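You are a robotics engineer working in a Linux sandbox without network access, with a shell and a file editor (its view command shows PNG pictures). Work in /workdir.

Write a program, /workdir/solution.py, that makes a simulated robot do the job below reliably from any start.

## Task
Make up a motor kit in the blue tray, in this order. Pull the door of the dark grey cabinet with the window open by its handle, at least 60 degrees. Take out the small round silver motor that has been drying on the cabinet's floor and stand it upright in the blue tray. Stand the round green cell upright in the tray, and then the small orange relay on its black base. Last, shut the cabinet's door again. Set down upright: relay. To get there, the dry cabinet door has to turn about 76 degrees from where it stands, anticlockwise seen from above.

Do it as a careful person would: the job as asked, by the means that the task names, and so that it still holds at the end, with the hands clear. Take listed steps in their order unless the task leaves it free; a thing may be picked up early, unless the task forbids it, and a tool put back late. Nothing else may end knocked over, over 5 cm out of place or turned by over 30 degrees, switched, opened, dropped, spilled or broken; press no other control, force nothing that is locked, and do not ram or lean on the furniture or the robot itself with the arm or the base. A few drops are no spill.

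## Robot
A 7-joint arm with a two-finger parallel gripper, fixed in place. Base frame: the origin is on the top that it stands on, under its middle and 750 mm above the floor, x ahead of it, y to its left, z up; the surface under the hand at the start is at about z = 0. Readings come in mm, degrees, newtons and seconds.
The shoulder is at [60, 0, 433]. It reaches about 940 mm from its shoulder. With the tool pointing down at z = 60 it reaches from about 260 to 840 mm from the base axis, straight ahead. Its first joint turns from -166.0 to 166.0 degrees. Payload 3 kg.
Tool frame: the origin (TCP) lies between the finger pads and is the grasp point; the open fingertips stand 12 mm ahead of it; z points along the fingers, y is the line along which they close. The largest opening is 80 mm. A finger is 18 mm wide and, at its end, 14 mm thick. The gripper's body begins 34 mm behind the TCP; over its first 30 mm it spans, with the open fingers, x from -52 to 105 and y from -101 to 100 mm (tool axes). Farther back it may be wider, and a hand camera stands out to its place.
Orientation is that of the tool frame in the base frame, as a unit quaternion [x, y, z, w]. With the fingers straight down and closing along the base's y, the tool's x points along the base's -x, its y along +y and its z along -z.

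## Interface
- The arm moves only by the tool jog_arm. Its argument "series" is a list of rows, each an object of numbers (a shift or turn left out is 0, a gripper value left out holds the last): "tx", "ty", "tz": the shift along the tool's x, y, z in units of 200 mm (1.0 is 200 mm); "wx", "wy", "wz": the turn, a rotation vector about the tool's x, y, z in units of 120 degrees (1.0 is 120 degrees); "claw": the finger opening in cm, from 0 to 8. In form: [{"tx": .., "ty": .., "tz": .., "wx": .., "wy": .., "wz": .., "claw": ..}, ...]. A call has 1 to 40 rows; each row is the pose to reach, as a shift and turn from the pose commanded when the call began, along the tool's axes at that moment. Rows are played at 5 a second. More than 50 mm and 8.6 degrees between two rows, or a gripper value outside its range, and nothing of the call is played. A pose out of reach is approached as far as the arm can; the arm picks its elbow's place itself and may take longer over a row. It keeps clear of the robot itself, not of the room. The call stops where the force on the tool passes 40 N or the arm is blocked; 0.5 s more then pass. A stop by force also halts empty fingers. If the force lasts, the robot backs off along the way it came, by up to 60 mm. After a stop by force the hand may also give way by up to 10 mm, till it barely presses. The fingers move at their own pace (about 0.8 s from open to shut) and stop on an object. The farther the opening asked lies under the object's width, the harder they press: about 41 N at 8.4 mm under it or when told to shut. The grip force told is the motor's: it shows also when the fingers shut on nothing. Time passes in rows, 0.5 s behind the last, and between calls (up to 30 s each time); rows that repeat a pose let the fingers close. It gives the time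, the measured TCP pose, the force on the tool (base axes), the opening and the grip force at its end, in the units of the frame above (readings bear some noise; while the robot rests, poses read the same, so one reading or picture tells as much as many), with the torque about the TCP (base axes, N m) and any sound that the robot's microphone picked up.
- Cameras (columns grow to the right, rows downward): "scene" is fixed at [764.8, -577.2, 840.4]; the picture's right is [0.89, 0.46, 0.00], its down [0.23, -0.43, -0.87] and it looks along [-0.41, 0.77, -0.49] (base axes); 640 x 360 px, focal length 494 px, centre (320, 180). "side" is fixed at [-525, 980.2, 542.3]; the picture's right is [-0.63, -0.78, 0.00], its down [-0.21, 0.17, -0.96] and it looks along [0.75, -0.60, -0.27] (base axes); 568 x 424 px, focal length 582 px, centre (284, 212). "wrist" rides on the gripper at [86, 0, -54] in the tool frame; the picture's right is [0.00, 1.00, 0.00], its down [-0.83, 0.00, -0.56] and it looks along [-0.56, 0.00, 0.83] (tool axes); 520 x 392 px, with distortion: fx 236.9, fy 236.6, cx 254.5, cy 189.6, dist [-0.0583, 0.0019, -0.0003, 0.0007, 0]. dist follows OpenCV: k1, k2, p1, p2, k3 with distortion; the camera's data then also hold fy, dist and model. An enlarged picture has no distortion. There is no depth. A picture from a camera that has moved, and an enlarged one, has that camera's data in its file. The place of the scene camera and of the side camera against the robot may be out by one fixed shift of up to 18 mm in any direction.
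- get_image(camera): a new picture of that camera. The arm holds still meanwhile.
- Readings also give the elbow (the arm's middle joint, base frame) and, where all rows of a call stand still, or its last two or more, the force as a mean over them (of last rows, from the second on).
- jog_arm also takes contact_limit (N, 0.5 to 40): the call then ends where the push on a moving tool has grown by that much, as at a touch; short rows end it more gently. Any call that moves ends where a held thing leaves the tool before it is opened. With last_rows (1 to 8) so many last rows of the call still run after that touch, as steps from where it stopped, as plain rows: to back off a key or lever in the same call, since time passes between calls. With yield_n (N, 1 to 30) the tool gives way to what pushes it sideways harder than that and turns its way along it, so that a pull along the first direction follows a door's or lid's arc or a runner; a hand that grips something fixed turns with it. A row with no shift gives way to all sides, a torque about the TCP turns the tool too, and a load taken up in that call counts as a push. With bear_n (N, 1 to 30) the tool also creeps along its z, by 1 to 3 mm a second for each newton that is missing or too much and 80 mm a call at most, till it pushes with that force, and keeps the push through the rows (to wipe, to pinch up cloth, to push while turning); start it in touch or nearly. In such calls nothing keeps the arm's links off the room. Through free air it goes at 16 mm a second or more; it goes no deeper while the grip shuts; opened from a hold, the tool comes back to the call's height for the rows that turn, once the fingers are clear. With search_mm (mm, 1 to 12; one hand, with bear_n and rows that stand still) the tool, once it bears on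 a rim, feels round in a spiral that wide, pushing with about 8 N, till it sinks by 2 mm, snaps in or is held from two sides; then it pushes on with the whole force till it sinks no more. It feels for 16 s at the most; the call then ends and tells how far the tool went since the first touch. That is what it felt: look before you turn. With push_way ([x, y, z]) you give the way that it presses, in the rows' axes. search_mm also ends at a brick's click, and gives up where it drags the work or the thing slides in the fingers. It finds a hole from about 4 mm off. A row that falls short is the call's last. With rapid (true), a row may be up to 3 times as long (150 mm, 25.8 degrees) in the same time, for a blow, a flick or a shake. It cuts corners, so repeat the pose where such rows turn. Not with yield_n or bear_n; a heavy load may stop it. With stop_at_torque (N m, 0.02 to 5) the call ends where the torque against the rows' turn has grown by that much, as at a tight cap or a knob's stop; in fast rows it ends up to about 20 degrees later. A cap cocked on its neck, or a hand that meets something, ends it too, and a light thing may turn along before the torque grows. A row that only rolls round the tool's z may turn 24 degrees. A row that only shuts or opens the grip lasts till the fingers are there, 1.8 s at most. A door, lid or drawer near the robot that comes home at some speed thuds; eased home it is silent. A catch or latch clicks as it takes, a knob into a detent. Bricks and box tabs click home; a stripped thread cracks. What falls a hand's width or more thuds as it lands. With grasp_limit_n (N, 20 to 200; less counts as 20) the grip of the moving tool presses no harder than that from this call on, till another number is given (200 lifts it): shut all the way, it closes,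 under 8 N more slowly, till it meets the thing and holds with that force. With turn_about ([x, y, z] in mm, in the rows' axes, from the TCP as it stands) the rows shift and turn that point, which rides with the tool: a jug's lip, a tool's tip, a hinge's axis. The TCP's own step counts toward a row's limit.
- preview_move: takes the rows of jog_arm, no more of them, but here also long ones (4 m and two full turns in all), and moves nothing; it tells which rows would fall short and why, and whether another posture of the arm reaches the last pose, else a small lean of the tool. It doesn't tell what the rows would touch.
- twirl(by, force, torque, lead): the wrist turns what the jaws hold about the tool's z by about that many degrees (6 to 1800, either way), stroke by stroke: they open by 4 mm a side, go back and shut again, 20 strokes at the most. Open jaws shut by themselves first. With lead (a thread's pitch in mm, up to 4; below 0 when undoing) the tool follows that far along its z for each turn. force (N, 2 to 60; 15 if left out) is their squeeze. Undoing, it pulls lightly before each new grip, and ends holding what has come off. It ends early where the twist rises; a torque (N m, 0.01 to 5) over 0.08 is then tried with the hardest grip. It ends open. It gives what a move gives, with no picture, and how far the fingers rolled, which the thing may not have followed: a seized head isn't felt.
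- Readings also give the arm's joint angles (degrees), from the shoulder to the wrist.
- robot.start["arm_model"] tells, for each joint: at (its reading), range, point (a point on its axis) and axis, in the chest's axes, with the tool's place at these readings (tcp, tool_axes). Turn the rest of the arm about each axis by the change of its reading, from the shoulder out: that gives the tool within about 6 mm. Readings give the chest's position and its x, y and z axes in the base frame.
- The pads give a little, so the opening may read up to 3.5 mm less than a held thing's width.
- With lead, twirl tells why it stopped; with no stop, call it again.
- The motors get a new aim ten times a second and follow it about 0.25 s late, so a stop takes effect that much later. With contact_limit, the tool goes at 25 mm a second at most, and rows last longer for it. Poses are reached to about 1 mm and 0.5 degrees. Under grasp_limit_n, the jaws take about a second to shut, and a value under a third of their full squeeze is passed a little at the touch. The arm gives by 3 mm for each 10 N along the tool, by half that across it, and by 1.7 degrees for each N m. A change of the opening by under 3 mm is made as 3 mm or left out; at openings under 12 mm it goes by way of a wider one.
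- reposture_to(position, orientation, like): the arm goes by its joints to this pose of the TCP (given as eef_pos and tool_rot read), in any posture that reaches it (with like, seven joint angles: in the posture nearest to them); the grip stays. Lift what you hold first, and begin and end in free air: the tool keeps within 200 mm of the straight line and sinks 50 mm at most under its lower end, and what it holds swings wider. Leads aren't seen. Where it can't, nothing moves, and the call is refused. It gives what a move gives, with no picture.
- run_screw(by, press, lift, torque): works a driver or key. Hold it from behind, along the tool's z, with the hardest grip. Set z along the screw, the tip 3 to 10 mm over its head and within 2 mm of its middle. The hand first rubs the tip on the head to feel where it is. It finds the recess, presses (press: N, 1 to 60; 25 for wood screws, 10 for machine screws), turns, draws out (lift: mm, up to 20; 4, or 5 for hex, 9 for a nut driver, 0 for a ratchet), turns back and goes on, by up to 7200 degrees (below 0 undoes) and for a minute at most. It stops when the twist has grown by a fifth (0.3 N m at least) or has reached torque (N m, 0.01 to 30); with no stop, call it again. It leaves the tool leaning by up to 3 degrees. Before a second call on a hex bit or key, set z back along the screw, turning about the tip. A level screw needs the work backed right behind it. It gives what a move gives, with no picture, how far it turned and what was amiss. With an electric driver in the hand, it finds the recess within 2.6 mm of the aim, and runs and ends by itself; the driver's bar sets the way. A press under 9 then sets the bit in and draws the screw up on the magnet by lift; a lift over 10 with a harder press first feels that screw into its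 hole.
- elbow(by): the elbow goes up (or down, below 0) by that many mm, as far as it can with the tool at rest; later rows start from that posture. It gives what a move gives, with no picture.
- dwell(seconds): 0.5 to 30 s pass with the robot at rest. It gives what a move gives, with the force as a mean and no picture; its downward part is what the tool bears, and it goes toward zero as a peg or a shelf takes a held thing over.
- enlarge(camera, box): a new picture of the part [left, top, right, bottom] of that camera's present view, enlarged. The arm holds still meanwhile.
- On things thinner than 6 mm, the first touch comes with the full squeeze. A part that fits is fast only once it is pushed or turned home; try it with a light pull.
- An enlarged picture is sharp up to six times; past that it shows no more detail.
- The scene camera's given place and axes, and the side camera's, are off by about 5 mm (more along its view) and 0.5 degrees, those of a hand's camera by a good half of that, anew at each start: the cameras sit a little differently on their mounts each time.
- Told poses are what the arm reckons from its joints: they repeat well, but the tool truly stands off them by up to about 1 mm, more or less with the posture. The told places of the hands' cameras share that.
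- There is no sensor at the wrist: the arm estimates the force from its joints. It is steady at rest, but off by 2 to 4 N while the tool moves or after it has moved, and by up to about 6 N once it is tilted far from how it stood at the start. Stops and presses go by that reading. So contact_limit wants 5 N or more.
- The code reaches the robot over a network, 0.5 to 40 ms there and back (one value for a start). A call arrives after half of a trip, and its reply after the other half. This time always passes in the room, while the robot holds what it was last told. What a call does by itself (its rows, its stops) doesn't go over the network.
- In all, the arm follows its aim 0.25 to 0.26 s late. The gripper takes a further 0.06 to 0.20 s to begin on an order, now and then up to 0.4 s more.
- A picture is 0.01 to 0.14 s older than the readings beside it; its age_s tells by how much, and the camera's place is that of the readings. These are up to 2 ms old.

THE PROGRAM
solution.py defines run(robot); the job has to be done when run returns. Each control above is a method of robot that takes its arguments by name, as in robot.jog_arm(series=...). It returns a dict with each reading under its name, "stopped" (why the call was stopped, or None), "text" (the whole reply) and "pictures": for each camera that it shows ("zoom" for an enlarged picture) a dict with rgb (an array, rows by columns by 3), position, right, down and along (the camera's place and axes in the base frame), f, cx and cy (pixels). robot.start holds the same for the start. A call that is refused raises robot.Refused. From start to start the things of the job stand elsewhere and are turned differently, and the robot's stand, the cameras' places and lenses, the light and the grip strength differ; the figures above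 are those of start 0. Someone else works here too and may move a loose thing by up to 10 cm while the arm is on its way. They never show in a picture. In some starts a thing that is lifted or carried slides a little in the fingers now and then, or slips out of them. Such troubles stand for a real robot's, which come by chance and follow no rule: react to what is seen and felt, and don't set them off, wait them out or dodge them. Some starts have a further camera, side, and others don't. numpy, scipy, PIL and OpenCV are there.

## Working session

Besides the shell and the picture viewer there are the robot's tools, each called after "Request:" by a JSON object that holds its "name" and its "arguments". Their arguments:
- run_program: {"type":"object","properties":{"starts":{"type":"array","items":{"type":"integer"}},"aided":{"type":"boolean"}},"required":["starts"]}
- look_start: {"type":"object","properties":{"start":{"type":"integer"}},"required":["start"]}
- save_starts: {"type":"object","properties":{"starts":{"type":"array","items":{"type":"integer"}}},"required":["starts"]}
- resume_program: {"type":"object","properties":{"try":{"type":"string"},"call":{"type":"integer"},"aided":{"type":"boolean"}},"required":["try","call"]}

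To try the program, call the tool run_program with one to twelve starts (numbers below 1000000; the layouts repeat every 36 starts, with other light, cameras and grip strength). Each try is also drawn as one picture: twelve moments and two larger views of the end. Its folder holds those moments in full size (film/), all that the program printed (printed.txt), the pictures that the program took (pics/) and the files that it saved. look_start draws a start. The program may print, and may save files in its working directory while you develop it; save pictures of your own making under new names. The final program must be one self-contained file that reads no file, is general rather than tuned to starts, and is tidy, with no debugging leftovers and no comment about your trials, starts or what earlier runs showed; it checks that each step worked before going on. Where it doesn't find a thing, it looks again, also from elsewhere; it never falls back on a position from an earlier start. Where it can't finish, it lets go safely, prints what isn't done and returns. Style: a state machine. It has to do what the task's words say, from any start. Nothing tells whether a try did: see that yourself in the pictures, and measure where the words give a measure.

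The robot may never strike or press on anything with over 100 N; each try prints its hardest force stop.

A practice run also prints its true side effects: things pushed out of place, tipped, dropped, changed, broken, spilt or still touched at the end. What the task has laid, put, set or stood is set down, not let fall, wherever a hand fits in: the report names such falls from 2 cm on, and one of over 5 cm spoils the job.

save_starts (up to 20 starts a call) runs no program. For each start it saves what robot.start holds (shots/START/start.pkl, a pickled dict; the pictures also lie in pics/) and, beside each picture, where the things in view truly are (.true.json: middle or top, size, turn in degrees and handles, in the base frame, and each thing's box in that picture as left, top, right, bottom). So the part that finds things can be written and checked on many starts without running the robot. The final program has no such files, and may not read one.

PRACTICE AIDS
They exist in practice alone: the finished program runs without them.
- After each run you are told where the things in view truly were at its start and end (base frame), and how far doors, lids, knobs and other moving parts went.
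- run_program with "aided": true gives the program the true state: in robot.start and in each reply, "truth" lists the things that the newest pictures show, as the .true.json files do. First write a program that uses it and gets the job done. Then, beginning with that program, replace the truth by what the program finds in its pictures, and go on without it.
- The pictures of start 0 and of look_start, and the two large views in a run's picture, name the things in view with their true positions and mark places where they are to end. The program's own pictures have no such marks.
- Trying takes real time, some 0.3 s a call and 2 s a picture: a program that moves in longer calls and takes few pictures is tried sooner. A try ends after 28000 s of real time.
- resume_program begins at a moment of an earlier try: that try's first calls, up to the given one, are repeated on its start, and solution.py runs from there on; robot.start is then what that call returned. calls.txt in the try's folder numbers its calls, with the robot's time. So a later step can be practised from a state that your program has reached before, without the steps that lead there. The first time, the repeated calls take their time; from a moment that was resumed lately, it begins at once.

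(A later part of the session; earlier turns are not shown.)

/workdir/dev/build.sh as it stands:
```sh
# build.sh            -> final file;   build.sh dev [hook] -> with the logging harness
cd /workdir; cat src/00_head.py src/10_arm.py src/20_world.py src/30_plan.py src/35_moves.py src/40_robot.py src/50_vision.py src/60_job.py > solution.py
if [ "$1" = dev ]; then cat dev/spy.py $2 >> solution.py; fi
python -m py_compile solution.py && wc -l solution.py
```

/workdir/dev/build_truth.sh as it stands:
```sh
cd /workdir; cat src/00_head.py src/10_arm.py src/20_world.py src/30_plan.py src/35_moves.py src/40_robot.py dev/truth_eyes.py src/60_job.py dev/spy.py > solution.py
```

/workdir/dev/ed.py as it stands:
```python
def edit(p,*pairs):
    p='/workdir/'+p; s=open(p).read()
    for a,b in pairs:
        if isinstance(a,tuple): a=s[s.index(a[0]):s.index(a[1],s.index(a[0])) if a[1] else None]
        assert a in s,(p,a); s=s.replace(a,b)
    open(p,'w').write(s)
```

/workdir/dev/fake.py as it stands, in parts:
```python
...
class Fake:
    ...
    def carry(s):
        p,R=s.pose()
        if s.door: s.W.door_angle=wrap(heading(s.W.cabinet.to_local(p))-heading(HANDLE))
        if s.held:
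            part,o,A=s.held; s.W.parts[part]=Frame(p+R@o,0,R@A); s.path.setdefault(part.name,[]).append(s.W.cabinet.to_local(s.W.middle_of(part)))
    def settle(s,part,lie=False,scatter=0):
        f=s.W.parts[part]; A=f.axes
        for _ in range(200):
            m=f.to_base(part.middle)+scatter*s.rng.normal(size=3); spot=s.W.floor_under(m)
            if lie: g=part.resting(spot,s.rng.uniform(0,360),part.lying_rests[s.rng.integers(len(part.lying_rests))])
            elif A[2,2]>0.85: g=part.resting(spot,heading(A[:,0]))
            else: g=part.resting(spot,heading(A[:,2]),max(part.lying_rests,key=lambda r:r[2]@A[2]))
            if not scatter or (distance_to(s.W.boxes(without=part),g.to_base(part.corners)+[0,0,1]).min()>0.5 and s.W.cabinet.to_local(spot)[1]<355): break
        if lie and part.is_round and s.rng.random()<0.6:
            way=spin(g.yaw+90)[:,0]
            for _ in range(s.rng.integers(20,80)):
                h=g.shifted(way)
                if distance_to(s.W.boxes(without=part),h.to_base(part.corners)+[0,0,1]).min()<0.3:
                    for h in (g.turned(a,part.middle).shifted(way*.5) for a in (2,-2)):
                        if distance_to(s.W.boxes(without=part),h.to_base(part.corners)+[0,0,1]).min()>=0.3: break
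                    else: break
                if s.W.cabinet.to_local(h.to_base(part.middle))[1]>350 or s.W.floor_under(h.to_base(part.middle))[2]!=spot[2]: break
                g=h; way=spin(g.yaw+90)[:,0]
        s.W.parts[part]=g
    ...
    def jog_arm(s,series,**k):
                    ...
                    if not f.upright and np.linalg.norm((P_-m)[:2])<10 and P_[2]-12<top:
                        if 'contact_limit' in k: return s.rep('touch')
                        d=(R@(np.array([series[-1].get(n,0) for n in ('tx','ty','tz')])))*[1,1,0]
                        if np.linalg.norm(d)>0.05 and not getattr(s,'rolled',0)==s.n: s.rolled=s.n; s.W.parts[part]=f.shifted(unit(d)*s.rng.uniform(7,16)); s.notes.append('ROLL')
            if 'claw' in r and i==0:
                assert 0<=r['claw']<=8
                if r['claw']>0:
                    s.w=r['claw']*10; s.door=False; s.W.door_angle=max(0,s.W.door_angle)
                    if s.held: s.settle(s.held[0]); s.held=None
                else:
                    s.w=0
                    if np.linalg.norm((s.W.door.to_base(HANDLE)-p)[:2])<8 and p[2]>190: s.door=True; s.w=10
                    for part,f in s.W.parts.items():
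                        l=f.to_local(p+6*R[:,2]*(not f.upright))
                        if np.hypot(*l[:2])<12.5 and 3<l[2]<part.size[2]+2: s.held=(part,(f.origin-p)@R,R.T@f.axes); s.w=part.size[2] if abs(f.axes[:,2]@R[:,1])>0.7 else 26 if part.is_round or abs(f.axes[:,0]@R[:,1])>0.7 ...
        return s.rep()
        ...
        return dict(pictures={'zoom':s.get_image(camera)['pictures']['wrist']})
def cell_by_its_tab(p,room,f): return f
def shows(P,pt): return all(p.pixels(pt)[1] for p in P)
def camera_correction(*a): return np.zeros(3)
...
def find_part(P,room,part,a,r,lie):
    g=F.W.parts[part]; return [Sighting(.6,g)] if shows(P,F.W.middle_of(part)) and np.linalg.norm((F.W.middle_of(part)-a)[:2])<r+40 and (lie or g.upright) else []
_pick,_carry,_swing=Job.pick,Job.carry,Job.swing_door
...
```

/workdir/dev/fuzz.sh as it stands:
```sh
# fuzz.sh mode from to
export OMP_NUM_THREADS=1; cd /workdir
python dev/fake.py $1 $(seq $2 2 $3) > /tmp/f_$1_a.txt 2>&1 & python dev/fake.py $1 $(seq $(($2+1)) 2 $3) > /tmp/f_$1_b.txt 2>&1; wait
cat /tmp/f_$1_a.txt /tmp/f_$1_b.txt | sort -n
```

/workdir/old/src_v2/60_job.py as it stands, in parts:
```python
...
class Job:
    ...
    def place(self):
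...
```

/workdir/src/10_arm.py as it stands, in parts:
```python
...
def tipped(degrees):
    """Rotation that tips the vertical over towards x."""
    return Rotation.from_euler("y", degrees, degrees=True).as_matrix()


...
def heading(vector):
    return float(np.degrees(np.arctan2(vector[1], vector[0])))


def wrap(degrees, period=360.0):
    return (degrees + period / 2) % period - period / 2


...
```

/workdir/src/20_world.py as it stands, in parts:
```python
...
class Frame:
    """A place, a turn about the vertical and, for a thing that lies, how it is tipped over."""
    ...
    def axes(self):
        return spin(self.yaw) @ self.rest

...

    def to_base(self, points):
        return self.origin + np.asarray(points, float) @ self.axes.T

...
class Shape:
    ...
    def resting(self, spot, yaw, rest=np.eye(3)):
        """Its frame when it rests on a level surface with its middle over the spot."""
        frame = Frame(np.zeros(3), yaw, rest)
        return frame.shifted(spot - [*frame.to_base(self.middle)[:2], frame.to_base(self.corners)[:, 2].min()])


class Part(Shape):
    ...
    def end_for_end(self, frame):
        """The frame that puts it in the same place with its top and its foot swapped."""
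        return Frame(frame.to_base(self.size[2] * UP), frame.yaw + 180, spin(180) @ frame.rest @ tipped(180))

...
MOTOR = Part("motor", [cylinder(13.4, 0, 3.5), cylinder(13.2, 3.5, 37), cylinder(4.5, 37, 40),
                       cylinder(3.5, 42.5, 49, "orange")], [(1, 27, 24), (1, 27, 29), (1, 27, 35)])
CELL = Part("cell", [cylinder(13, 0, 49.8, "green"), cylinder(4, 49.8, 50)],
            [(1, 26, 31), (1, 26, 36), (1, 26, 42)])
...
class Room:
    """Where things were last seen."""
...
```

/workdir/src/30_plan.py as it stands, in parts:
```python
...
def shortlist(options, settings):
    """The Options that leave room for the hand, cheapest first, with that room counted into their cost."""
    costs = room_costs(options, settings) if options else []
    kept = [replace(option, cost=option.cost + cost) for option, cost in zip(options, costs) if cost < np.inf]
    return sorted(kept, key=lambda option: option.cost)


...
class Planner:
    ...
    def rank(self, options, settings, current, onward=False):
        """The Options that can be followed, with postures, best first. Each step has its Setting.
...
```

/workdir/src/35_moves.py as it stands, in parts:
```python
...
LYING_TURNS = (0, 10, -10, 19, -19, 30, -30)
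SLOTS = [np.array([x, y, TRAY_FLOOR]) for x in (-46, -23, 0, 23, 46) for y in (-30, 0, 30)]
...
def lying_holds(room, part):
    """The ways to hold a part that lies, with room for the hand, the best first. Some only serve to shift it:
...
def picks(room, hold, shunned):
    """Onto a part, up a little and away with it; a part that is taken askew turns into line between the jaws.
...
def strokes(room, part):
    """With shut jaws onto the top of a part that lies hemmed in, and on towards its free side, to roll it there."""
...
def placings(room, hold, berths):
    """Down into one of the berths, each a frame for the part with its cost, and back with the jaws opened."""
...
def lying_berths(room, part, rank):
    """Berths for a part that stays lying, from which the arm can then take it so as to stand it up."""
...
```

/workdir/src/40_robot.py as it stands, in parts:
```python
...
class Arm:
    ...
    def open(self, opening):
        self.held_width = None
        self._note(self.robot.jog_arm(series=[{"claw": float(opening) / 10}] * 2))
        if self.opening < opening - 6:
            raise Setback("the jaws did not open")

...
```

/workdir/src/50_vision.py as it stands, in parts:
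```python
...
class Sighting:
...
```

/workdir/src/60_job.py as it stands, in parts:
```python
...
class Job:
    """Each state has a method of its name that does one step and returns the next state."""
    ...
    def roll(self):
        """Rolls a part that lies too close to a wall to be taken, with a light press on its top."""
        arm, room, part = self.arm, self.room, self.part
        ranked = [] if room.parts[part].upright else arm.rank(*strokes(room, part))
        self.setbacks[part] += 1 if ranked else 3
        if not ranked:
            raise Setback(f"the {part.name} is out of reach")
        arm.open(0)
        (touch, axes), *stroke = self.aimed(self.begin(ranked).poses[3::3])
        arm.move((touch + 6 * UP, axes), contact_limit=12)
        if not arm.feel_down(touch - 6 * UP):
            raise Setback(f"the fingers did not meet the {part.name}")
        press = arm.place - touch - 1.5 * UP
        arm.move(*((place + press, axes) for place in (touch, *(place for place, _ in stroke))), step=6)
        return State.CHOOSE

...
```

```bash
cd /workdir; cat src/35_moves.py; ls runs | tail -40; du -sh runs; ls runs/022_start3602 runs/022_start3602/pics | head -70
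```

```text
# --------------------------------------------------------------------------
# The moves of the job, each as Options with their Settings
# --------------------------------------------------------------------------

CAMERA_PLACE = np.array([86.0, 0.0, -54.0])
CAMERA_PITCH = 34.0
# The rows of the wrist picture that the fingers leave free, and how far their middle lies off the camera's axis.
FREE_ROWS, FREE_ROWS_OFFSET = 250, 12.0
HANDLE_OPENING = 32.0
# How much wider than a part the jaws are opened, with the slack and the cost of that. As a last resort
# the hand may come closer to things, by as much as its spheres stand out from it.
TIGHT_SLACK = 3.0
PICK_PLAYS = ((24, 0, 0), (16, 0, 8), (9, 0, 25), (24, TIGHT_SLACK, 40), (16, TIGHT_SLACK, 45), (9, TIGHT_SLACK, 50))
RELEASE_PLAY = 14.0
LOWEST_TCP = 17.0
HOVER = 46.0
EDGE_MARGIN = 45.0
LEANS = (0, -10, 10, -20, 20, -30, 30, -40, 38, -50, 45, -60, -67, -75)
LYING_TILTS = (0, -12, 12, -23, 20, 25, 30, -35, -45, -52, -58)
LYING_TURNS = (0, 10, -10, 19, -19, 30, -30)
SLOTS = [np.array([x, y, TRAY_FLOOR]) for x in (-46, -23, 0, 23, 46) for y in (-30, 0, 30)]
# Spots on the bare strip of bench in front of the cabinet, in its frame.
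BENCH_SPOTS = [np.array([x, y, 0.0]) for x in range(-440, -90, 70) for y in (160, 225, 290)]


@dataclass
class Hold:
    """How a part sits in the hand: its width between the jaws, and the tool's pose in its frame."""
    part: Part
    width: float
    place: np.ndarray
    axes: np.ndarray
    cost: float

    @property
    def lean(self):
        """How far the fingers point away from straight down when the part is upright."""
        return np.degrees(np.arccos(-self.axes[2, 2]))

    @property
    def can_stand(self):
        return abs(self.axes[2, 1]) < 0.1 and self.lean < 76

    def pose_at(self, frame):
        return frame.to_base(self.place), frame.axes @ self.axes

    def spheres(self, sag=0.0):
        centres = np.linspace(12 - sag, self.part.size[2] - 10, 4)[:, None] * UP
        return np.column_stack([(centres - self.place) @ self.axes, np.full(4, self.part.size[0] / 2 + 1)])


def upright_holds(part):
    """The ways to hold a part that stands, the best first. A round part is held at a slant to the
    fingers, so that it comes off their pads freely."""
    slant = 20 * part.is_round
    holds = [Hold(part, width, height * UP, hand(90 * (side == 0), lean),
                  abs(abs(lean) - slant) / 6 + 25 * (abs(lean) < slant)
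                  + 0.8 * (height - part.grips[0][2]) + 8 * (side == 0))
             for side, width, height in part.grips for lean in LEANS]
    return sorted(holds, key=lambda hold: hold.cost)


def lying_holds(room, part):
    """The ways to hold a part that lies, with room for the hand, the best first. Some only serve to shift it:
    near its foot, or from end to end."""
    frame, length = room.parts[part], part.size[2]
    floor = room.floor_under(room.middle_of(part))[2]
    grips = [*part.grips, (2, length, length / 2)]
    grips += [(1, part.grips[0][1], height) for height in (9, 17) if part.is_round]
    boxes, holds = room.boxes(without=part) + room.floors(), []
    for (side, width, height), yaw, tilt in product(grips, range(0, 360, 90), LYING_TILTS):
        axes = frame.axes.T @ hand(frame.yaw + yaw, tilt)
        if abs(axes[side, 1]) < 0.95:
            continue
        found, (x, y, z) = [], frame.to_base(height * UP)
        for rise, aside in product((1.5, 5, 7.5), (0, 5, -5) if side == 2 else (0,)):
            place = [x, y, max(floor + LOWEST_TCP, z) + rise] + aside * spin(frame.yaw)[:, 1]
            cost = abs(tilt) / 12 + rise + abs(aside) + abs(height - 0.6 * length) / 4 + 8 * (side != 1)
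            found.append(Hold(part, width, frame.to_local(place), axes, cost))
        grasps = [Option([hold.pose_at(frame.turned(turn, hold.place))], hold.cost + abs(turn) / 2, hold)
                  for hold in found for turn in LYING_TURNS]
        holds += [grasp.choice for grasp in shortlist(grasps, [Setting(boxes, width + 9, slack=TIGHT_SLACK)])[:1]]
    return sorted(holds, key=lambda hold: hold.cost)


def views(room, target, yaws, pitches, distances, setting):
    """Poses that show the target in the wrist picture; earlier values are preferred."""
    hiders = STAND + [box for shape, frame in room.things() if shape not in KIT for box in shape.boxes(frame)]
    options = []
    for (i, yaw), (j, pitch), (k, distance) in product(enumerate(yaws), enumerate(pitches), enumerate(distances)):
        eye = target - distance * hand(yaw, pitch)[:, 2]
        axes = hand(yaw, pitch + FREE_ROWS_OFFSET - CAMERA_PITCH)
        hidden = distance_to(hiders, np.linspace(eye, target, 60)[:-12]).min() < 5
        options.append(Option([(eye - axes @ CAMERA_PLACE, axes)], 0.5 * i + 2 * j + 2 * k + 30 * hidden))
    return options, [setting]


def retreats(pose, setting):
    """A hand's width away from where the tool is: back, up, or in between."""
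    place, axes = pose
    back, level = -axes[:, 2], -axes[:, 2] * [1, 1, 0]
    ways = [length * unit(way) for length in (60, 30) for way in (back, back + UP, UP, level + 0.2 * UP)]
    return [Option([(place + way / 2, axes), (place + way, axes)], n) for n, way in enumerate(ways)], [setting] * 2


def handle_pose(door, tilt, rise, lead):
    return door.to_base(HANDLE + rise * UP), hand(door.yaw + lead, tilt)


def swings(room, goal):
    """Onto the door's handle, round the hinge to the goal angle, and off again."""
    angles = np.linspace(room.door_angle, goal, 21)
    options = []
    for (tilt, rise), lead in product(((35, 40), (45, 20), (45, 0), (52, -20), (55, 10)), (0, 8, 15, 20, 25)):
        arc = [handle_pose(room.cabinet.turned(angle), tilt, rise, lead) for angle in angles]
        onto, off = ([(place - back * axes[:, 2], axes) for back in (22, 45)] for place, axes in (arc[0], arc[-1]))
        options.append(Option(onto[::-1] + arc + off, choice=(tilt, rise, lead)))
    steps = np.r_[angles[0], angles[0], angles, goal, goal]
    return options, [Setting(replace(room, door_angle=angle).boxes() + BENCH_TOP, HANDLE_OPENING) for angle in steps]


def picks(room, hold, shunned):
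    """Onto a part, up a little and away with it; a part that is taken askew turns into line between the jaws.
    Yields Options and Settings for one opening after another, each pick with the first that suits it."""
    part, frame = hold.part, room.parts[hold.part]
    options = []
    for turn, rise in product(range(-180, 180, 10), [19]) if frame.upright else product(LYING_TURNS, (19, 0)):
        askew = 0 if part.is_round and frame.upright else abs(wrap(turn, 180))
        place, axes = hold.pose_at(frame.turned(turn, hold.place))
        lifted = place + (8 if rise else 3) * UP
        before, away = place - 70 * axes[:, 2], lifted + rise * UP - (20 if rise else 45) * axes[:, 2]
        if room.in_cabinet(place):
            away = lifted - (room.cabinet.to_local(place)[0] + 30) * room.cabinet.axes[:, 0]
            if axes[2, 0] > 0.57:
                before = place - 55 * unit(axes[:, 2] * [1, 1, 0.3])
        if askew <= 30 and not any(alike((place, axes), pose) for pose in shunned):
            least_play = 8 + askew * (0.25 if frame.upright else 0.42)
            cost = hold.cost + askew / (4 if frame.upright else 2) + 10 * (not rise)
            options.append(Option(slide([before, place, lifted, away], axes), cost, least_play))
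    boxes = room.boxes(without=part) + room.floors()
    for play, slack, cost in PICK_PLAYS:
        if options:
            opened, shut = (Setting(boxes, opening, slack=slack) for opening in (hold.width + play, hold.width))
            settings = [opened] * 4 + [shut] * 6
            suits = (room_costs(options, settings) < np.inf) & [option.choice <= play for option in options]
            if suits.any():
                suited = compress(options, suits)
                yield [Option(option.poses, option.cost + cost, (hold, play)) for option in suited], settings
            options = list(compress(options, ~suits))


def strokes(room, part):
    """With shut jaws onto the top of a part that lies hemmed in, and on towards its free side, to roll it there."""
    frame = room.parts[part]
    top = np.r_[frame.to_base(0.42 * part.size[2] * UP)[:2], frame.to_base(part.corners)[:, 2].max()]
    boxes = room.boxes(without=part)
    options = []
    for side, turn in product((90, -90), (0, 180)):
        way = spin(frame.yaw + side)[:, 0]
        touch = top + FINGERTIP * UP + way
        places = [touch + 45 * UP, touch, touch + 11 * way + UP, touch + 24 * way + 9 * UP, touch + 24 * way + 45 * UP]
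        free = distance_to(boxes, [room.middle_of(part) + 30 * way])[0]
        options.append(Option(slide(places, hand(frame.yaw + side + turn)), 130 - 3 * free))
    return options, [Setting(boxes, 0.0)] * 13


def placings(room, hold, berths):
    """Down into one of the berths, each a frame for the part with its cost, and back with the jaws opened."""
    options = []
    for frame, cost in berths:
        place, axes = hold.pose_at(frame)
        down, back = slide([place + HOVER * UP, place], axes), slide([place, place + 30 * UP - 40 * axes[:, 2]], axes)
        options.append(Option(down + back, cost, frame))
    boxes = room.boxes(without=hold.part)
    loaded = Setting(boxes, hold.width, hold.spheres())
    empty = Setting(boxes + room.floors(), hold.width + RELEASE_PLAY)
    return options, [loaded] * 4 + [empty] * 4


def standing(room, spots, costs):
    return [(Frame(spot, room.tray.yaw + yaw), cost) for spot, cost in zip(spots, costs) for yaw in range(0, 360, 15)]


def tray_berths(room, part):
    """Berths in the tray, weighed by how little room they leave for the relay's low grip."""
    spots = room.tray.to_base(SLOTS)
    costs = np.zeros(len(spots))
    if part is not RELAY and not room.stands_in_tray(RELAY):
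        low = upright_holds(RELAY)[0]
        poses = [low.pose_at(frame) for frame, _ in standing(room, spots, costs)]
        place, axes = (np.array(column) for column in zip(*poses))
        setting = Setting(room.boxes(without=part), low.width + RELEASE_PLAY, low.spheres())
        gaps = hand_gaps(place, axes, setting)
        for n, spot in enumerate(spots):
            taken = hand_gaps(place, axes, replace(setting, boxes=part.boxes(Frame(spot))))
            costs[n] = -4 * np.log(1e-4 + np.exp(-hand_costs(np.minimum(gaps, taken)) / 3).sum())
    return standing(room, spots, costs - costs.min())


def bench_spots(room, part):
    """Spots on the bench and their costs: the further from other things the better."""
    spots = [spot for spot in room.cabinet.to_base(BENCH_SPOTS) if not room.in_tray(spot)]
    return spots, (130 - distance_to(room.boxes(without=part), spots + 25 * UP)) / 10


def bench_berths(room, part):
    """Berths on the bench. A squat part may also be set on the edge of its foot, from where it settles upright."""
    berths = standing(room, *bench_spots(room, part))
    rests = [] if part.is_round else [tipped(20) @ spin(roll) for roll in range(0, 360, 90)]
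    return berths + [(part.resting(frame.origin, frame.yaw, rest), cost + 5)
                     for frame, cost in berths for rest in rests]


def lying_berths(room, part, rank):
    """Berths for a part that stays lying, from which the arm can then take it so as to stand it up."""
    berths, rest = [], max(part.lying_rests, key=lambda rest: rest[2] @ room.parts[part].rest[2])
    for yaw in range(0, 360, 30):
        options = []
        for spot, cost in zip(*bench_spots(room, part)):
            frame = part.resting(spot, room.cabinet.yaw + yaw, rest)
            place = np.r_[frame.to_base(part.grips[-1][2] * UP)[:2], LOWEST_TCP + 1.5]
            for axes in (hand(frame.yaw + 180, 25), hand(frame.yaw, -52)):
                options.append(Option(slide([place - 70 * axes[:, 2], place], axes), cost, frame))
        ranked = rank(options, [Setting(room.boxes(without=part) + BENCH_TOP, part.size[0] + PICK_PLAYS[0][0])] * 4)
        berths += {id(option.choice): (option.choice, option.cost) for option in reversed(ranked)}.values()
    return berths


def cleared(places, turns, setting):
    """The places, each raised as far as the load needs to pass amply over what stands there."""
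    lifts = np.arange(0, 41, 10)
    centres = places[:, None] + setting.load[:, :3] @ turns.swapaxes(1, 2)
    gaps = distance_to(setting.boxes, centres + lifts[:, None, None, None] * UP) - setting.load[:, 3]
    return places + maximum_filter1d(lifts[(gaps.min(axis=2) > AMPLE_GAP[3] - 3).argmax(axis=0)], 3)[:, None] * UP


def carries(room, hold, start, berths):
    """From the start pose to the likeliest of the berths: low, and well within the bench's edge."""
    options, settings = placings(room, hold, berths)
    for option in options:
        option.cost += turn_between(start, option.poses[0]) / 30
    aloft = Setting(room.boxes(without=hold.part) + BENCH_FLATS, hold.width, hold.spheres(sag=10))
    ways, shares = [], np.linspace(0, 1, 21)[:, None]
    for placing in shortlist(options, settings)[:60]:
        hover = placing.poses[0]
        first = np.r_[start[0][:2], hover[0][2]]
        bulge = (4 * shares * (1 - shares)) ** 0.8 * spin(heading(hover[0] - first))[:, 1]
        turns = np.array([axes for _, axes in [start, *between(start, hover, len(shares) - 1)]])
        for aside in (0, 60, -60, 140, -140, 220, -220, 300, -300):
            places = first + shares * (hover[0] - first) + aside * bulge
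            margins, strides = room.to_edge(places), np.linalg.norm(np.diff(places, axis=0), axis=1)
            if margins.min() > min(EDGE_MARGIN, margins[0], margins[-1]) - 3:
                exposure = strides @ (0.02 + 0.3 * np.clip(1 - margins[1:] / (3 * EDGE_MARGIN), 0, None) ** 2)
                for route in (cleared(places, turns, aloft), places + 30 * UP, places + 70 * UP):
                    cost = placing.cost + exposure + (route - places)[:, 2].mean() / 4
                    ways.append(Option([*zip(route, turns), *placing.poses], cost, placing.choice))
    return ways, [aloft] * len(shares) + settings


018_start29
018_start30
018_start32
018_start33
018_start34
018_start35
019_start33
020_start33
021_start100
021_start105
021_start72
021_start73
021_start75
021_start77
021_start80
021_start83
021_start86
021_start91
021_start94
021_start95
022_start10806
022_start14407
022_start18009
022_start21610
022_start25212
022_start28813
022_start32415
022_start36016
022_start3602
022_start39617
022_start43218
022_start7204
023_start1001
023_start1003
023_start1005
023_start1006
023_start1010
023_start1014
023_start1017
023_start1021
1.9G	runs
runs/022_start3602:
calls.txt
film
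film.png
pics
printed.txt
solution.py

runs/022_start3602/pics:
000_scene.json
000_scene.png
000_side.json
000_side.png
000_wrist.json
000_wrist.png
004_wrist.json
004_wrist.png
010_wrist.json
010_wrist.png
015_wrist.json
015_wrist.png
018_wrist.json
018_wrist.png
022_wrist.json
022_wrist.png
051_wrist.json
051_wrist.png
056_wrist.json
056_wrist.png
062_wrist.json
062_wrist.png
070_wrist.json
070_wrist.png
073_wrist.json
073_wrist.png
076_wrist.json
076_wrist.png
077_zoom.json
077_zoom.png
081_wrist.json
081_wrist.png
089_wrist.json
089_wrist.png
098_wrist.json
098_wrist.png
101_wrist.json
101_wrist.png
104_wrist.json
104_wrist.png
110_wrist.json
110_wrist.png
118_wrist.json
118_wrist.png
150_wrist.json
150_wrist.png
154_wrist.json
154_wrist.png
```

```bash
cd /workdir; cat dev/ed.py; python - <<'EOF'
exec(open('dev/ed.py').read())
edit('dev/fake.py',
("            elif A[2,2]>0.85: g=part.resting(spot,heading(A[:,0]))\n",
 "            elif A[2,2]>0.85: g=part.resting(spot,heading(A[:,0]))\n            elif A[2,2]<-0.85: g=part.resting(spot,heading(A[:,0]),tipped(180))\n"),
("                    if s.held: s.settle(s.held[0]); s.held=None\n",
 "                    if s.held:\n                        part=s.held[0]; s.settle(part); s.held=None\n                        if s.mode=='head' and part is CELL and s.victim: s.victim=None; s.W.parts[CELL]=CELL.end_for_end(s.W.parts[CELL]); s.notes.append('HEAD')\n"),
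("def cell_by_its_tab(p,room,f): return f\n",
 "def cell_by_its_tab(p,room,f): return f if f.axes[:,2]@F.W.parts[CELL].axes[:,2]>0 else CELL.end_for_end(f)\n"),
("    g=F.W.parts[part]; return [Sighting(.6,g)] if",
 "    g=F.W.parts[part]; g=part.end_for_end(g) if g.axes[2,2]<-.85 else g; return [Sighting(.6,g)] if"),
)
EOF
time timeout 560 sh dev/fuzz.sh head 0 5
```

```text
def edit(p,*pairs):
    p='/workdir/'+p; s=open(p).read()
    for a,b in pairs:
        if isinstance(a,tuple): a=s[s.index(a[0]):s.index(a[1],s.index(a[0])) if a[1] else None]
        assert a in s,(p,a); s=s.replace(a,b)
    open(p,'w').write(s)
real	9m20.006s
user	0m0.009s
sys	0m0.003s
```

```bash
cd /workdir; cat /tmp/f_head_a.txt /tmp/f_head_b.txt; ps aux | grep -E "fake|python" | grep -v grep | head
```

```text
0 FAIL 111s 107 hops 0/0 | door76 | m(27,24,29) 23 z50 | c(26,31,19) 18 z49 | HEAD | r(16,20,10) 16 z51 | door0 {'roll: the cell is out of reach': 3, 'Not done: the cell does not stand in the tray.': 1} 
2 FAIL 323s 193 hops 0/0 | door76 | m(27,24,29) 27 z51 | c(26,31,19) 34 z54 | HEAD | ROLL | ROLL | ROLL | ROLL | ROLL | ROLL | ROLL | ROLL | ROLL | ROLL | ROLL | r(16,20,10) 28 z52 | door0 {'Not done: the cell does not stand in the tray.': 1} 
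1 FAIL 150s 148 hops 0/0 | door76 | m(27,24,29) 22 z49 | c(26,31,19) 19 z53 | HEAD | ROLL | ROLL | ROLL | ROLL | r(16,20,0) 21 z59 | door0 {'roll: the cell is out of reach': 2, 'Not done: the cell does not stand in the tray.': 1} 
3 FAIL 321s 227 hops 0/0 | door76 | m(27,24,29) 38 z48 | c(26,31,19) 33 z49 | HEAD | ROLL | ROLL | ROLL | ROLL | ROLL | ROLL | ROLL | ROLL | ROLL | ROLL | ROLL | r(16,20,0) 33 z50 | door0 {'Not done: the cell does not stand in the tray.': 1} 
```

```bash
cd /workdir; mkdir -p old/src_v8; cp src/*.py old/src_v8/
python - <<'EOF'
exec(open('dev/ed.py').read())
edit('src/20_world.py',
("""    def to_base(self, points):
        return self.origin + np""",
"""    @property
    def on_end(self):
        return abs(self.rest[2, 2]) > 0.9

    def to_base(self, points):
        return self.origin + np"""))
edit('src/35_moves.py',
("""    for turn, rise in product(range(-180, 180, 10), [19]) if frame.upright else product(LYING_TURNS, (19, 0)):
        askew = 0 if part.is_round and frame.upright else abs(wrap(turn, 180))
""","""    for turn, rise in product(ALL_TURNS, [19]) if frame.on_end else product(LYING_TURNS, (19, 0)):
        askew = 0 if part.is_round and frame.on_end else abs(wrap(turn, 180))
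"""),
("""LYING_TURNS = (0, 10, -10, 19, -19, 30, -30)
""","""LYING_TURNS, ALL_TURNS = (0, 10, -10, 19, -19, 30, -30), range(-180, 180, 10)
"""),
("""                  for hold in found for turn in LYING_TURNS]
""","""                  for hold in found for turn in (ALL_TURNS if frame.on_end else LYING_TURNS)]
"""))
edit('src/60_job.py',
("ranked = [] if room.parts[part].upright else arm.rank(*strokes(room, part))","ranked = [] if room.parts[part].on_end else arm.rank(*strokes(room, part))"))
EOF
(timeout 500 sh dev/fuzz.sh head 0 3 > /dev/null 2>&1); cat /tmp/f_head_a.txt /tmp/f_head_b.txt; pkill -f dev/fake.py
```

```text
0 FAIL 134s 107 hops 0/0 | door76 | m(27,24,29) 23 z50 | c(26,31,19) 18 z49 | HEAD | r(16,20,10) 16 z51 | door0 {'roll: the cell is out of reach': 3, 'Not done: the cell does not stand in the tray.': 1} 
2 FAIL 134s 111 hops 0/0 | door76 | m(27,24,29) 27 z51 | c(26,31,19) 34 z54 | HEAD | r(16,20,0) 27 z57 | door0 {'roll: the cell is out of reach': 3, 'Not done: the cell does not stand in the tray.': 1} 
1 FAIL 116s 112 hops 0/0 | door76 | m(27,24,29) 22 z49 | c(26,31,19) 19 z53 | HEAD | r(16,20,0) 22 z63 | door0 {'roll: the cell is out of reach': 3, 'Not done: the cell does not stand in the tray.': 1} 
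3 FAIL 122s 110 hops 0/0 | door76 | m(27,24,29) 38 z48 | c(26,31,19) 33 z49 | HEAD | r(16,20,10) 36 z65 | door0 {'roll: the cell is out of reach': 3, 'Not done: the cell does not stand in the tray.': 1} 
```

```bash
cd /workdir; cat > /tmp/h.py <<'EOF'
import sys; sys.argv=['x']; __name__='m'
exec(open('/workdir/dev/fake.py').read())
for n in (0,1):
    F=Fake(n,'plain'); j=Job(F); W=F.W; j.room=room=Room(W.cabinet,76,W.tray,dict(W.parts))
    room.parts[MOTOR]=Frame(W.tray.to_base(SLOTS[0])); room.parts[CELL]=CELL.end_for_end(Frame(W.tray.to_base(SLOTS[10])))
    t=time.time(); H=lying_holds(room,CELL); print(n,len(H),[(h.width,h.place.round().tolist(),round(h.lean)) for h in H],time.time()-t)
    B=lying_berths(room,CELL,j.arm.rank); print(len(B),time.time()-t)
    for h in H:
        w=placings(room,h,B); print(h.place.round(),round(h.lean),len(shortlist(*w)),[len(o) for o,s in picks(room,h,[])])
EOF
OMP_NUM_THREADS=1 timeout 300 python /tmp/h.py 2>&1 | cut -c1-400 | head -90
```

```text
0 110 [(26, [0.0, 0.0, 30.0], 180), (26, [0.0, 0.0, 30.0], 180), (26, [0.0, 0.0, 30.0], 168), (26, [0.0, 0.0, 30.0], 168), (26, [0.0, 0.0, 30.0], 168), (26, [0.0, 0.0, 30.0], 168), (26, [0.0, 0.0, 32.0], 180), (26, [0.0, 0.0, 32.0], 180), (26, [0.0, 0.0, 30.0], 160), (26, [0.0, 0.0, 30.0], 160), (26, [0.0, 0.0, 30.0], 157), (26, [0.0, 0.0, 30.0], 157), (26, [0.0, 0.0, 30.0], 155), (26, [0.0, 0.0, 
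58 2.9231293201446533
[ 0.  0. 30.] 180 0 [28, 2]
[ 0.  0. 30.] 180 0 [28, 2]
[ 0.  0. 30.] 168 0 [30, 2]
[ 0.  0. 30.] 168 0 [23, 2]
[ 0.  0. 30.] 168 0 [30, 2]
[ 0.  0. 30.] 168 0 [23, 2]
[ 0.  0. 32.] 180 0 [24, 5]
[ 0.  0. 32.] 180 0 [24, 5]
[ 0.  0. 30.] 160 0 [18, 4]
[ 0.  0. 30.] 160 0 [18, 4]
[ 0.  0. 30.] 157 0 [17, 7]
[ 0.  0. 30.] 157 0 [17, 7]
[ 0.  0. 30.] 155 0 [16, 3]
[ 0.  0. 32.] 168 0 [27, 5]
[ 0.  0. 32.] 168 0 [20, 5]
[ 0.  0. 32.] 168 0 [27, 5]
[ 0.  0. 32.] 168 0 [20, 5]
[ 0.  0. 30.] 150 0 [16, 1]
[ 0.  0. 30.] 150 0 [16, 1]
[ 0.  0. 32.] 180 0 [24, 5]
[ 0.  0. 32.] 180 0 [24, 5]
[ 0.  0. 30.] 145 0 [16, 1]
[ 0.  0. 32.] 160 0 [18]
[ 0.  0. 16.] 180 0 [34, 2]
[ 0.  0. 16.] 180 0 [34, 2]
[ 0.  0. 32.] 157 0 [17, 2]
[ 0.  0. 32.] 155 0 [16, 2]
[ 0.  0. 30.] 135 0 [2, 1]
[ 0.  0. 32.] 150 0 [14, 2]
[ 0.  0. 32.] 150 0 [14, 2]
[ 0.  0. 32.] 168 0 [27, 5]
[ 0.  0. 32.] 168 0 [20, 5]
[ 0.  0. 32.] 168 0 [27, 5]
[ 0.  0. 32.] 168 0 [20, 5]
[ 0.  0. 16.] 168 0 [36]
[ 0.  0. 16.] 168 0 [29, 1]
[ 0.  0. 16.] 168 0 [36]
[ 0.  0. 16.] 168 0 [29, 1]
[ 0.  0. 32.] 145 0 [7, 1, 9]
[ 0.  0. 32.] 145 0 [7, 1, 9]
[ 0.  0. 30.] 128 0 [2, 1]
[ 0.  0. 30.] 128 0 [2, 1]
[ 0.  0. 32.] 160 0 [18]
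[ 0.  0. 32.] 157 0 [17, 2]
[ 0.  0. 16.] 160 0 [25, 3]
[ 0.  0. 16.] 160 0 [25, 3]
[ 0.  0. 30.] 122 0 [3]
[ 0.  0. 30.] 122 0 [3]
[ 0.  0. 32.] 155 0 [16, 2]
[ 0.  0. 16.] 157 0 [30, 6]
[ 0.  0. 16.] 157 0 [30, 6]
[ 0.  0. 32.] 135 0 [2, 1]
[0. 0. 8.] 180 0 [36]
[0. 0. 8.] 180 0 [36]
[ 0.  0. 16.] 155 0 [21, 6]
[ 0.  0. 16.] 155 0 [21, 6]
[ 0.  0. 32.] 150 0 [14, 2]
[ 0.  0. 32.] 150 0 [14, 2]
[ 0.  0. 16.] 150 0 [18, 3]
[ 0.  0. 16.] 150 0 [18, 3]
[ 0.  0. 32.] 128 0 [2, 1]
[ 0.  0. 32.] 128 0 [2, 1]
[ 0.  0. 26.] 155 0 [18, 2]
[ 0.  0. 32.] 145 0 [7, 1, 9]
[ 0.  0. 32.] 145 0 [7, 1, 9]
[ 0.  0. 16.] 145 0 [18, 2]
[ 0.  0. 16.] 145 0 [18, 2]
[0. 0. 8.] 168 0 [36]
[0. 0. 8.] 168 0 [29, 1]
[0. 0. 8.] 168 0 [36]
[0. 0. 8.] 168 0 [29, 1]
[ 0.  0. 28.] 160 0 [19, 4]
[ 0.  0. 32.] 135 0 [2, 1]
[ 0.  0. 28.] 157 0 [17, 8]
[0. 0. 8.] 160 0 [28]
[0. 0. 8.] 160 0 [28]
[ 0.  0. 16.] 135 0 [18]
[ 0.  0. 16.] 135 0 [18]
[ 0.  0. 28.] 155 0 [16, 4]
[0. 0. 8.] 157 0 [33, 3]
[0. 0. 8.] 157 0 [33, 3]
[ 0.  0. 32.] 128 0 [2, 1]
[ 0.  0. 32.] 128 0 [2, 1]
[0. 0. 8.] 155 0 [27]
[0. 0. 8.] 155 0 [27]
[ 0.  0. 26.] 135 0 [3, 2]
[ 0.  0. 16.] 128 0 [4, 4]
[0. 0. 8.] 150 0 [23, 1]
```

```bash
cd /workdir; cp old/src_v8/35_moves.py src/35_moves.py
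diff -r old/src_v8 src; sh dev/build.sh; awk 'length>120' solution.py | wc -l; python -m pyflakes solution.py 2>&1 | head; diff old/solution_021.py solution.py
(timeout 540 sh dev/fuzz.sh lie 1 6 > /dev/null 2>&1); cat /tmp/f_lie_a.txt /tmp/f_lie_b.txt; pkill -f dev/fake.py
```

```text
diff -r old/src_v8/20_world.py src/20_world.py
19a20,23
>     @property
>     def on_end(self):
>         return abs(self.rest[2, 2]) > 0.9
> 
diff -r old/src_v8/60_job.py src/60_job.py
215c215
<         ranked = [] if room.parts[part].upright else arm.rank(*strokes(room, part))
---
>         ranked = [] if room.parts[part].on_end else arm.rank(*strokes(room, part))
1879 solution.py
0
python3.13: No module named pyflakes
183a184,187
>     @property
>     def on_end(self):
>         return abs(self.rest[2, 2]) > 0.9
> 
1114,1117c1118,1120
<     def tints(self, points, colour):
<         """How well the colour fits where rows of points show."""
<         rgb = cv2.remap(self.rgb, self.pixels(points)[0], None, cv2.INTER_LINEAR, borderMode=cv2.BORDER_REPLICATE)
<         return colour_map(rgb, colour)
---
>     def colours(self, points):
>         """The colours where rows of points show."""
>         return cv2.remap(self.rgb, self.pixels(points)[0], None, cv2.INTER_LINEAR, borderMode=cv2.BORDER_REPLICATE)
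1276,1277c1279,1280
<     grey = np.sort(picture.tints(axes + 13 * (UP - along[..., 2:] * along), "grey"))[:, 1]
<     blue = np.mean([picture.tints(axes + side * across, "blue").mean(axis=1) for side in (-1, 1)], axis=0)
---
>     grey = np.sort(colour_map(picture.colours(axes + 13 * (UP - along[..., 2:] * along)), "grey"))[:, 1]
>     blue = colour_map(picture.colours(np.hstack([axes - across, axes + across])), "blue").mean(axis=1)
1326,1327c1329,1332
<     """A lying cell's frame with its top at the end that has the metal tab; None if neither end shows."""
<     disc = np.array([[(x, y, CELL.size[2]) for x, y in product(range(-8, 9), repeat=2) if np.hypot(x, y) <= 8]])
---
>     """The cell's frame with its top at the end that has the metal tab; None if neither end shows.
>     The tab crosses the middle of its end, which in any light is then far less green than beside it."""
>     disc = np.array([[(x, y, CELL.size[2]) for x, y in product(range(-10, 11), repeat=2) if np.hypot(x, y) <= 10]])
>     inner = np.hypot(disc[..., 0], disc[..., 1]) <= 7
1333c1338,1340
<             return end if picture.tints(face, "green").mean() < 0.75 else CELL.end_for_end(end)
---
>             red, green, _ = np.log(picture.colours(face) + 6).transpose(2, 0, 1)
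>             is_plain = np.percentile((green - red)[inner], 25) > max(0.1, 0.62 * np.percentile(green - red, 85))
>             return CELL.end_for_end(end) if is_plain else end
1417a1425,1430
>     def next_part(self):
>         """The first part that is still to do; but one that has gone astray is looked for before all."""
>         waiting = [part for part in KIT if part not in self.done | self.abandoned]
>         astray = [part for part in waiting if part in self.touched and part not in self.room.parts]
>         return next(iter(astray + waiting), None)
> 
1433,1434c1446
<         waiting = [part for part in KIT if part not in self.done | self.abandoned]
<         if not waiting:
---
>         if not self.next_part():
1438c1450
<         self.part = waiting[0]
---
>         self.part = self.next_part()
1518,1519c1530
<                     return State.CHOOSE
<                 return State.PICK
---
>                 return State.PICK if part is self.next_part() else State.CHOOSE
1547c1558
<         ranked = [] if room.parts[part].upright else arm.rank(*strokes(room, part))
---
>         ranked = [] if room.parts[part].on_end else arm.rank(*strokes(room, part))
1603,1605c1614,1618
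<                 self.note(part, seen.frame)
<                 if room.stands_in_tray(part):
<                     self.done.add(part)
---
>                 self.note(part, part is CELL and cell_by_its_tab(picture, room, seen.frame) or seen.frame)
>             else:
>                 del room.parts[part]
>             if room.stands_in_tray(part):
>                 self.done.add(part)
1616c1629,1631
<         """Frees the hand, unless it still has a good hold of a part, and backs away."""
---
>         """Frees the hand, unless it still has a good hold of a part, and backs away.
>         A part that was lost may have knocked others over in the tray."""
>         was_loaded = bool(self.hold)
1622c1637
<         return State.CHOOSE
---
>         return State.CHECK_KIT if was_loaded and not self.hold and self.set_in_tray else State.CHOOSE
1738c1753
<         if part is CELL and not seen.frame.upright:
---
>         if part is CELL and part in self.touched:
1743c1758
<         """A lying cell's frame the right way round, for which its ends are looked at if need be."""
---
>         """The cell's frame the right way round, for which its ends are looked at if need be."""
1 ok 60s 136 hops 0/0 | door76 | m(27,24,29) 22 z49 | SLIP cell [-178.  257.   16.] 102 | c(50,25,90)LAID 24 z46 | c(26,42,70) 39 z48 | r(16,20,0) 21 z50 | door0  HIT {'load-tray': -12}
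3 ok 51s 137 hops 9/140 | door76 | m(27,24,29) 38 z48 | c(26,31,19) 33 z49 | SLIP relay [-303.  303.    9.] 96 | r(26,18,74)STOOD 27 z46 | r(16,20,10) 9 z-1 | door0  
5 ok 68s 132 hops 0/0 | door84 | m(27,24,29) 24 z49 | c(26,31,19) 22 z49 | SLIP relay [-250.  219.    9.] -125 | r(26,18,74)STOOD 23 z46 | r(16,20,0) 21 z54 | door0  
2 ok 56s 128 hops 0/0 | door76 | m(27,24,29) 27 z51 | c(26,31,19) 34 z54 | SLIP relay [-58. 177.   9.] 157 | r(26,18,74)STOOD 21 z46 | r(16,20,0) 31 z56 | door0  
4 ok 80s 152 hops 0/0 | door76 | m(27,24,29) 22 z49 | c(26,31,19) 26 z49 | SLIP relay [-249.  126.   14.] -35 | r(26,13,94)LAID 27 z46 | r(16,19,70)STOOD 15 z46 | r(16,20,0) 14 z49 | door0  HIT {'load-tray': -5}
6 ok 52s 116 hops 0/0 | door76 | m(27,24,29) 19 z51 | SLIP cell [-253.  321.   13.] -1 | c(26,36,70) 42 z49 | r(16,20,0) 10 z51 | door0  
```

```bash
cd /workdir; cp solution.py old/solution_024.py; grep -c SPY solution.py; python -c "print([n%36 for n in (1820,2217,2616,3013,3410,3807,4205,4602,4999,5396,5794,6191)])"
```

```text
0
[20, 21, 24, 25, 26, 27, 29, 30, 31, 32, 34, 35]
```

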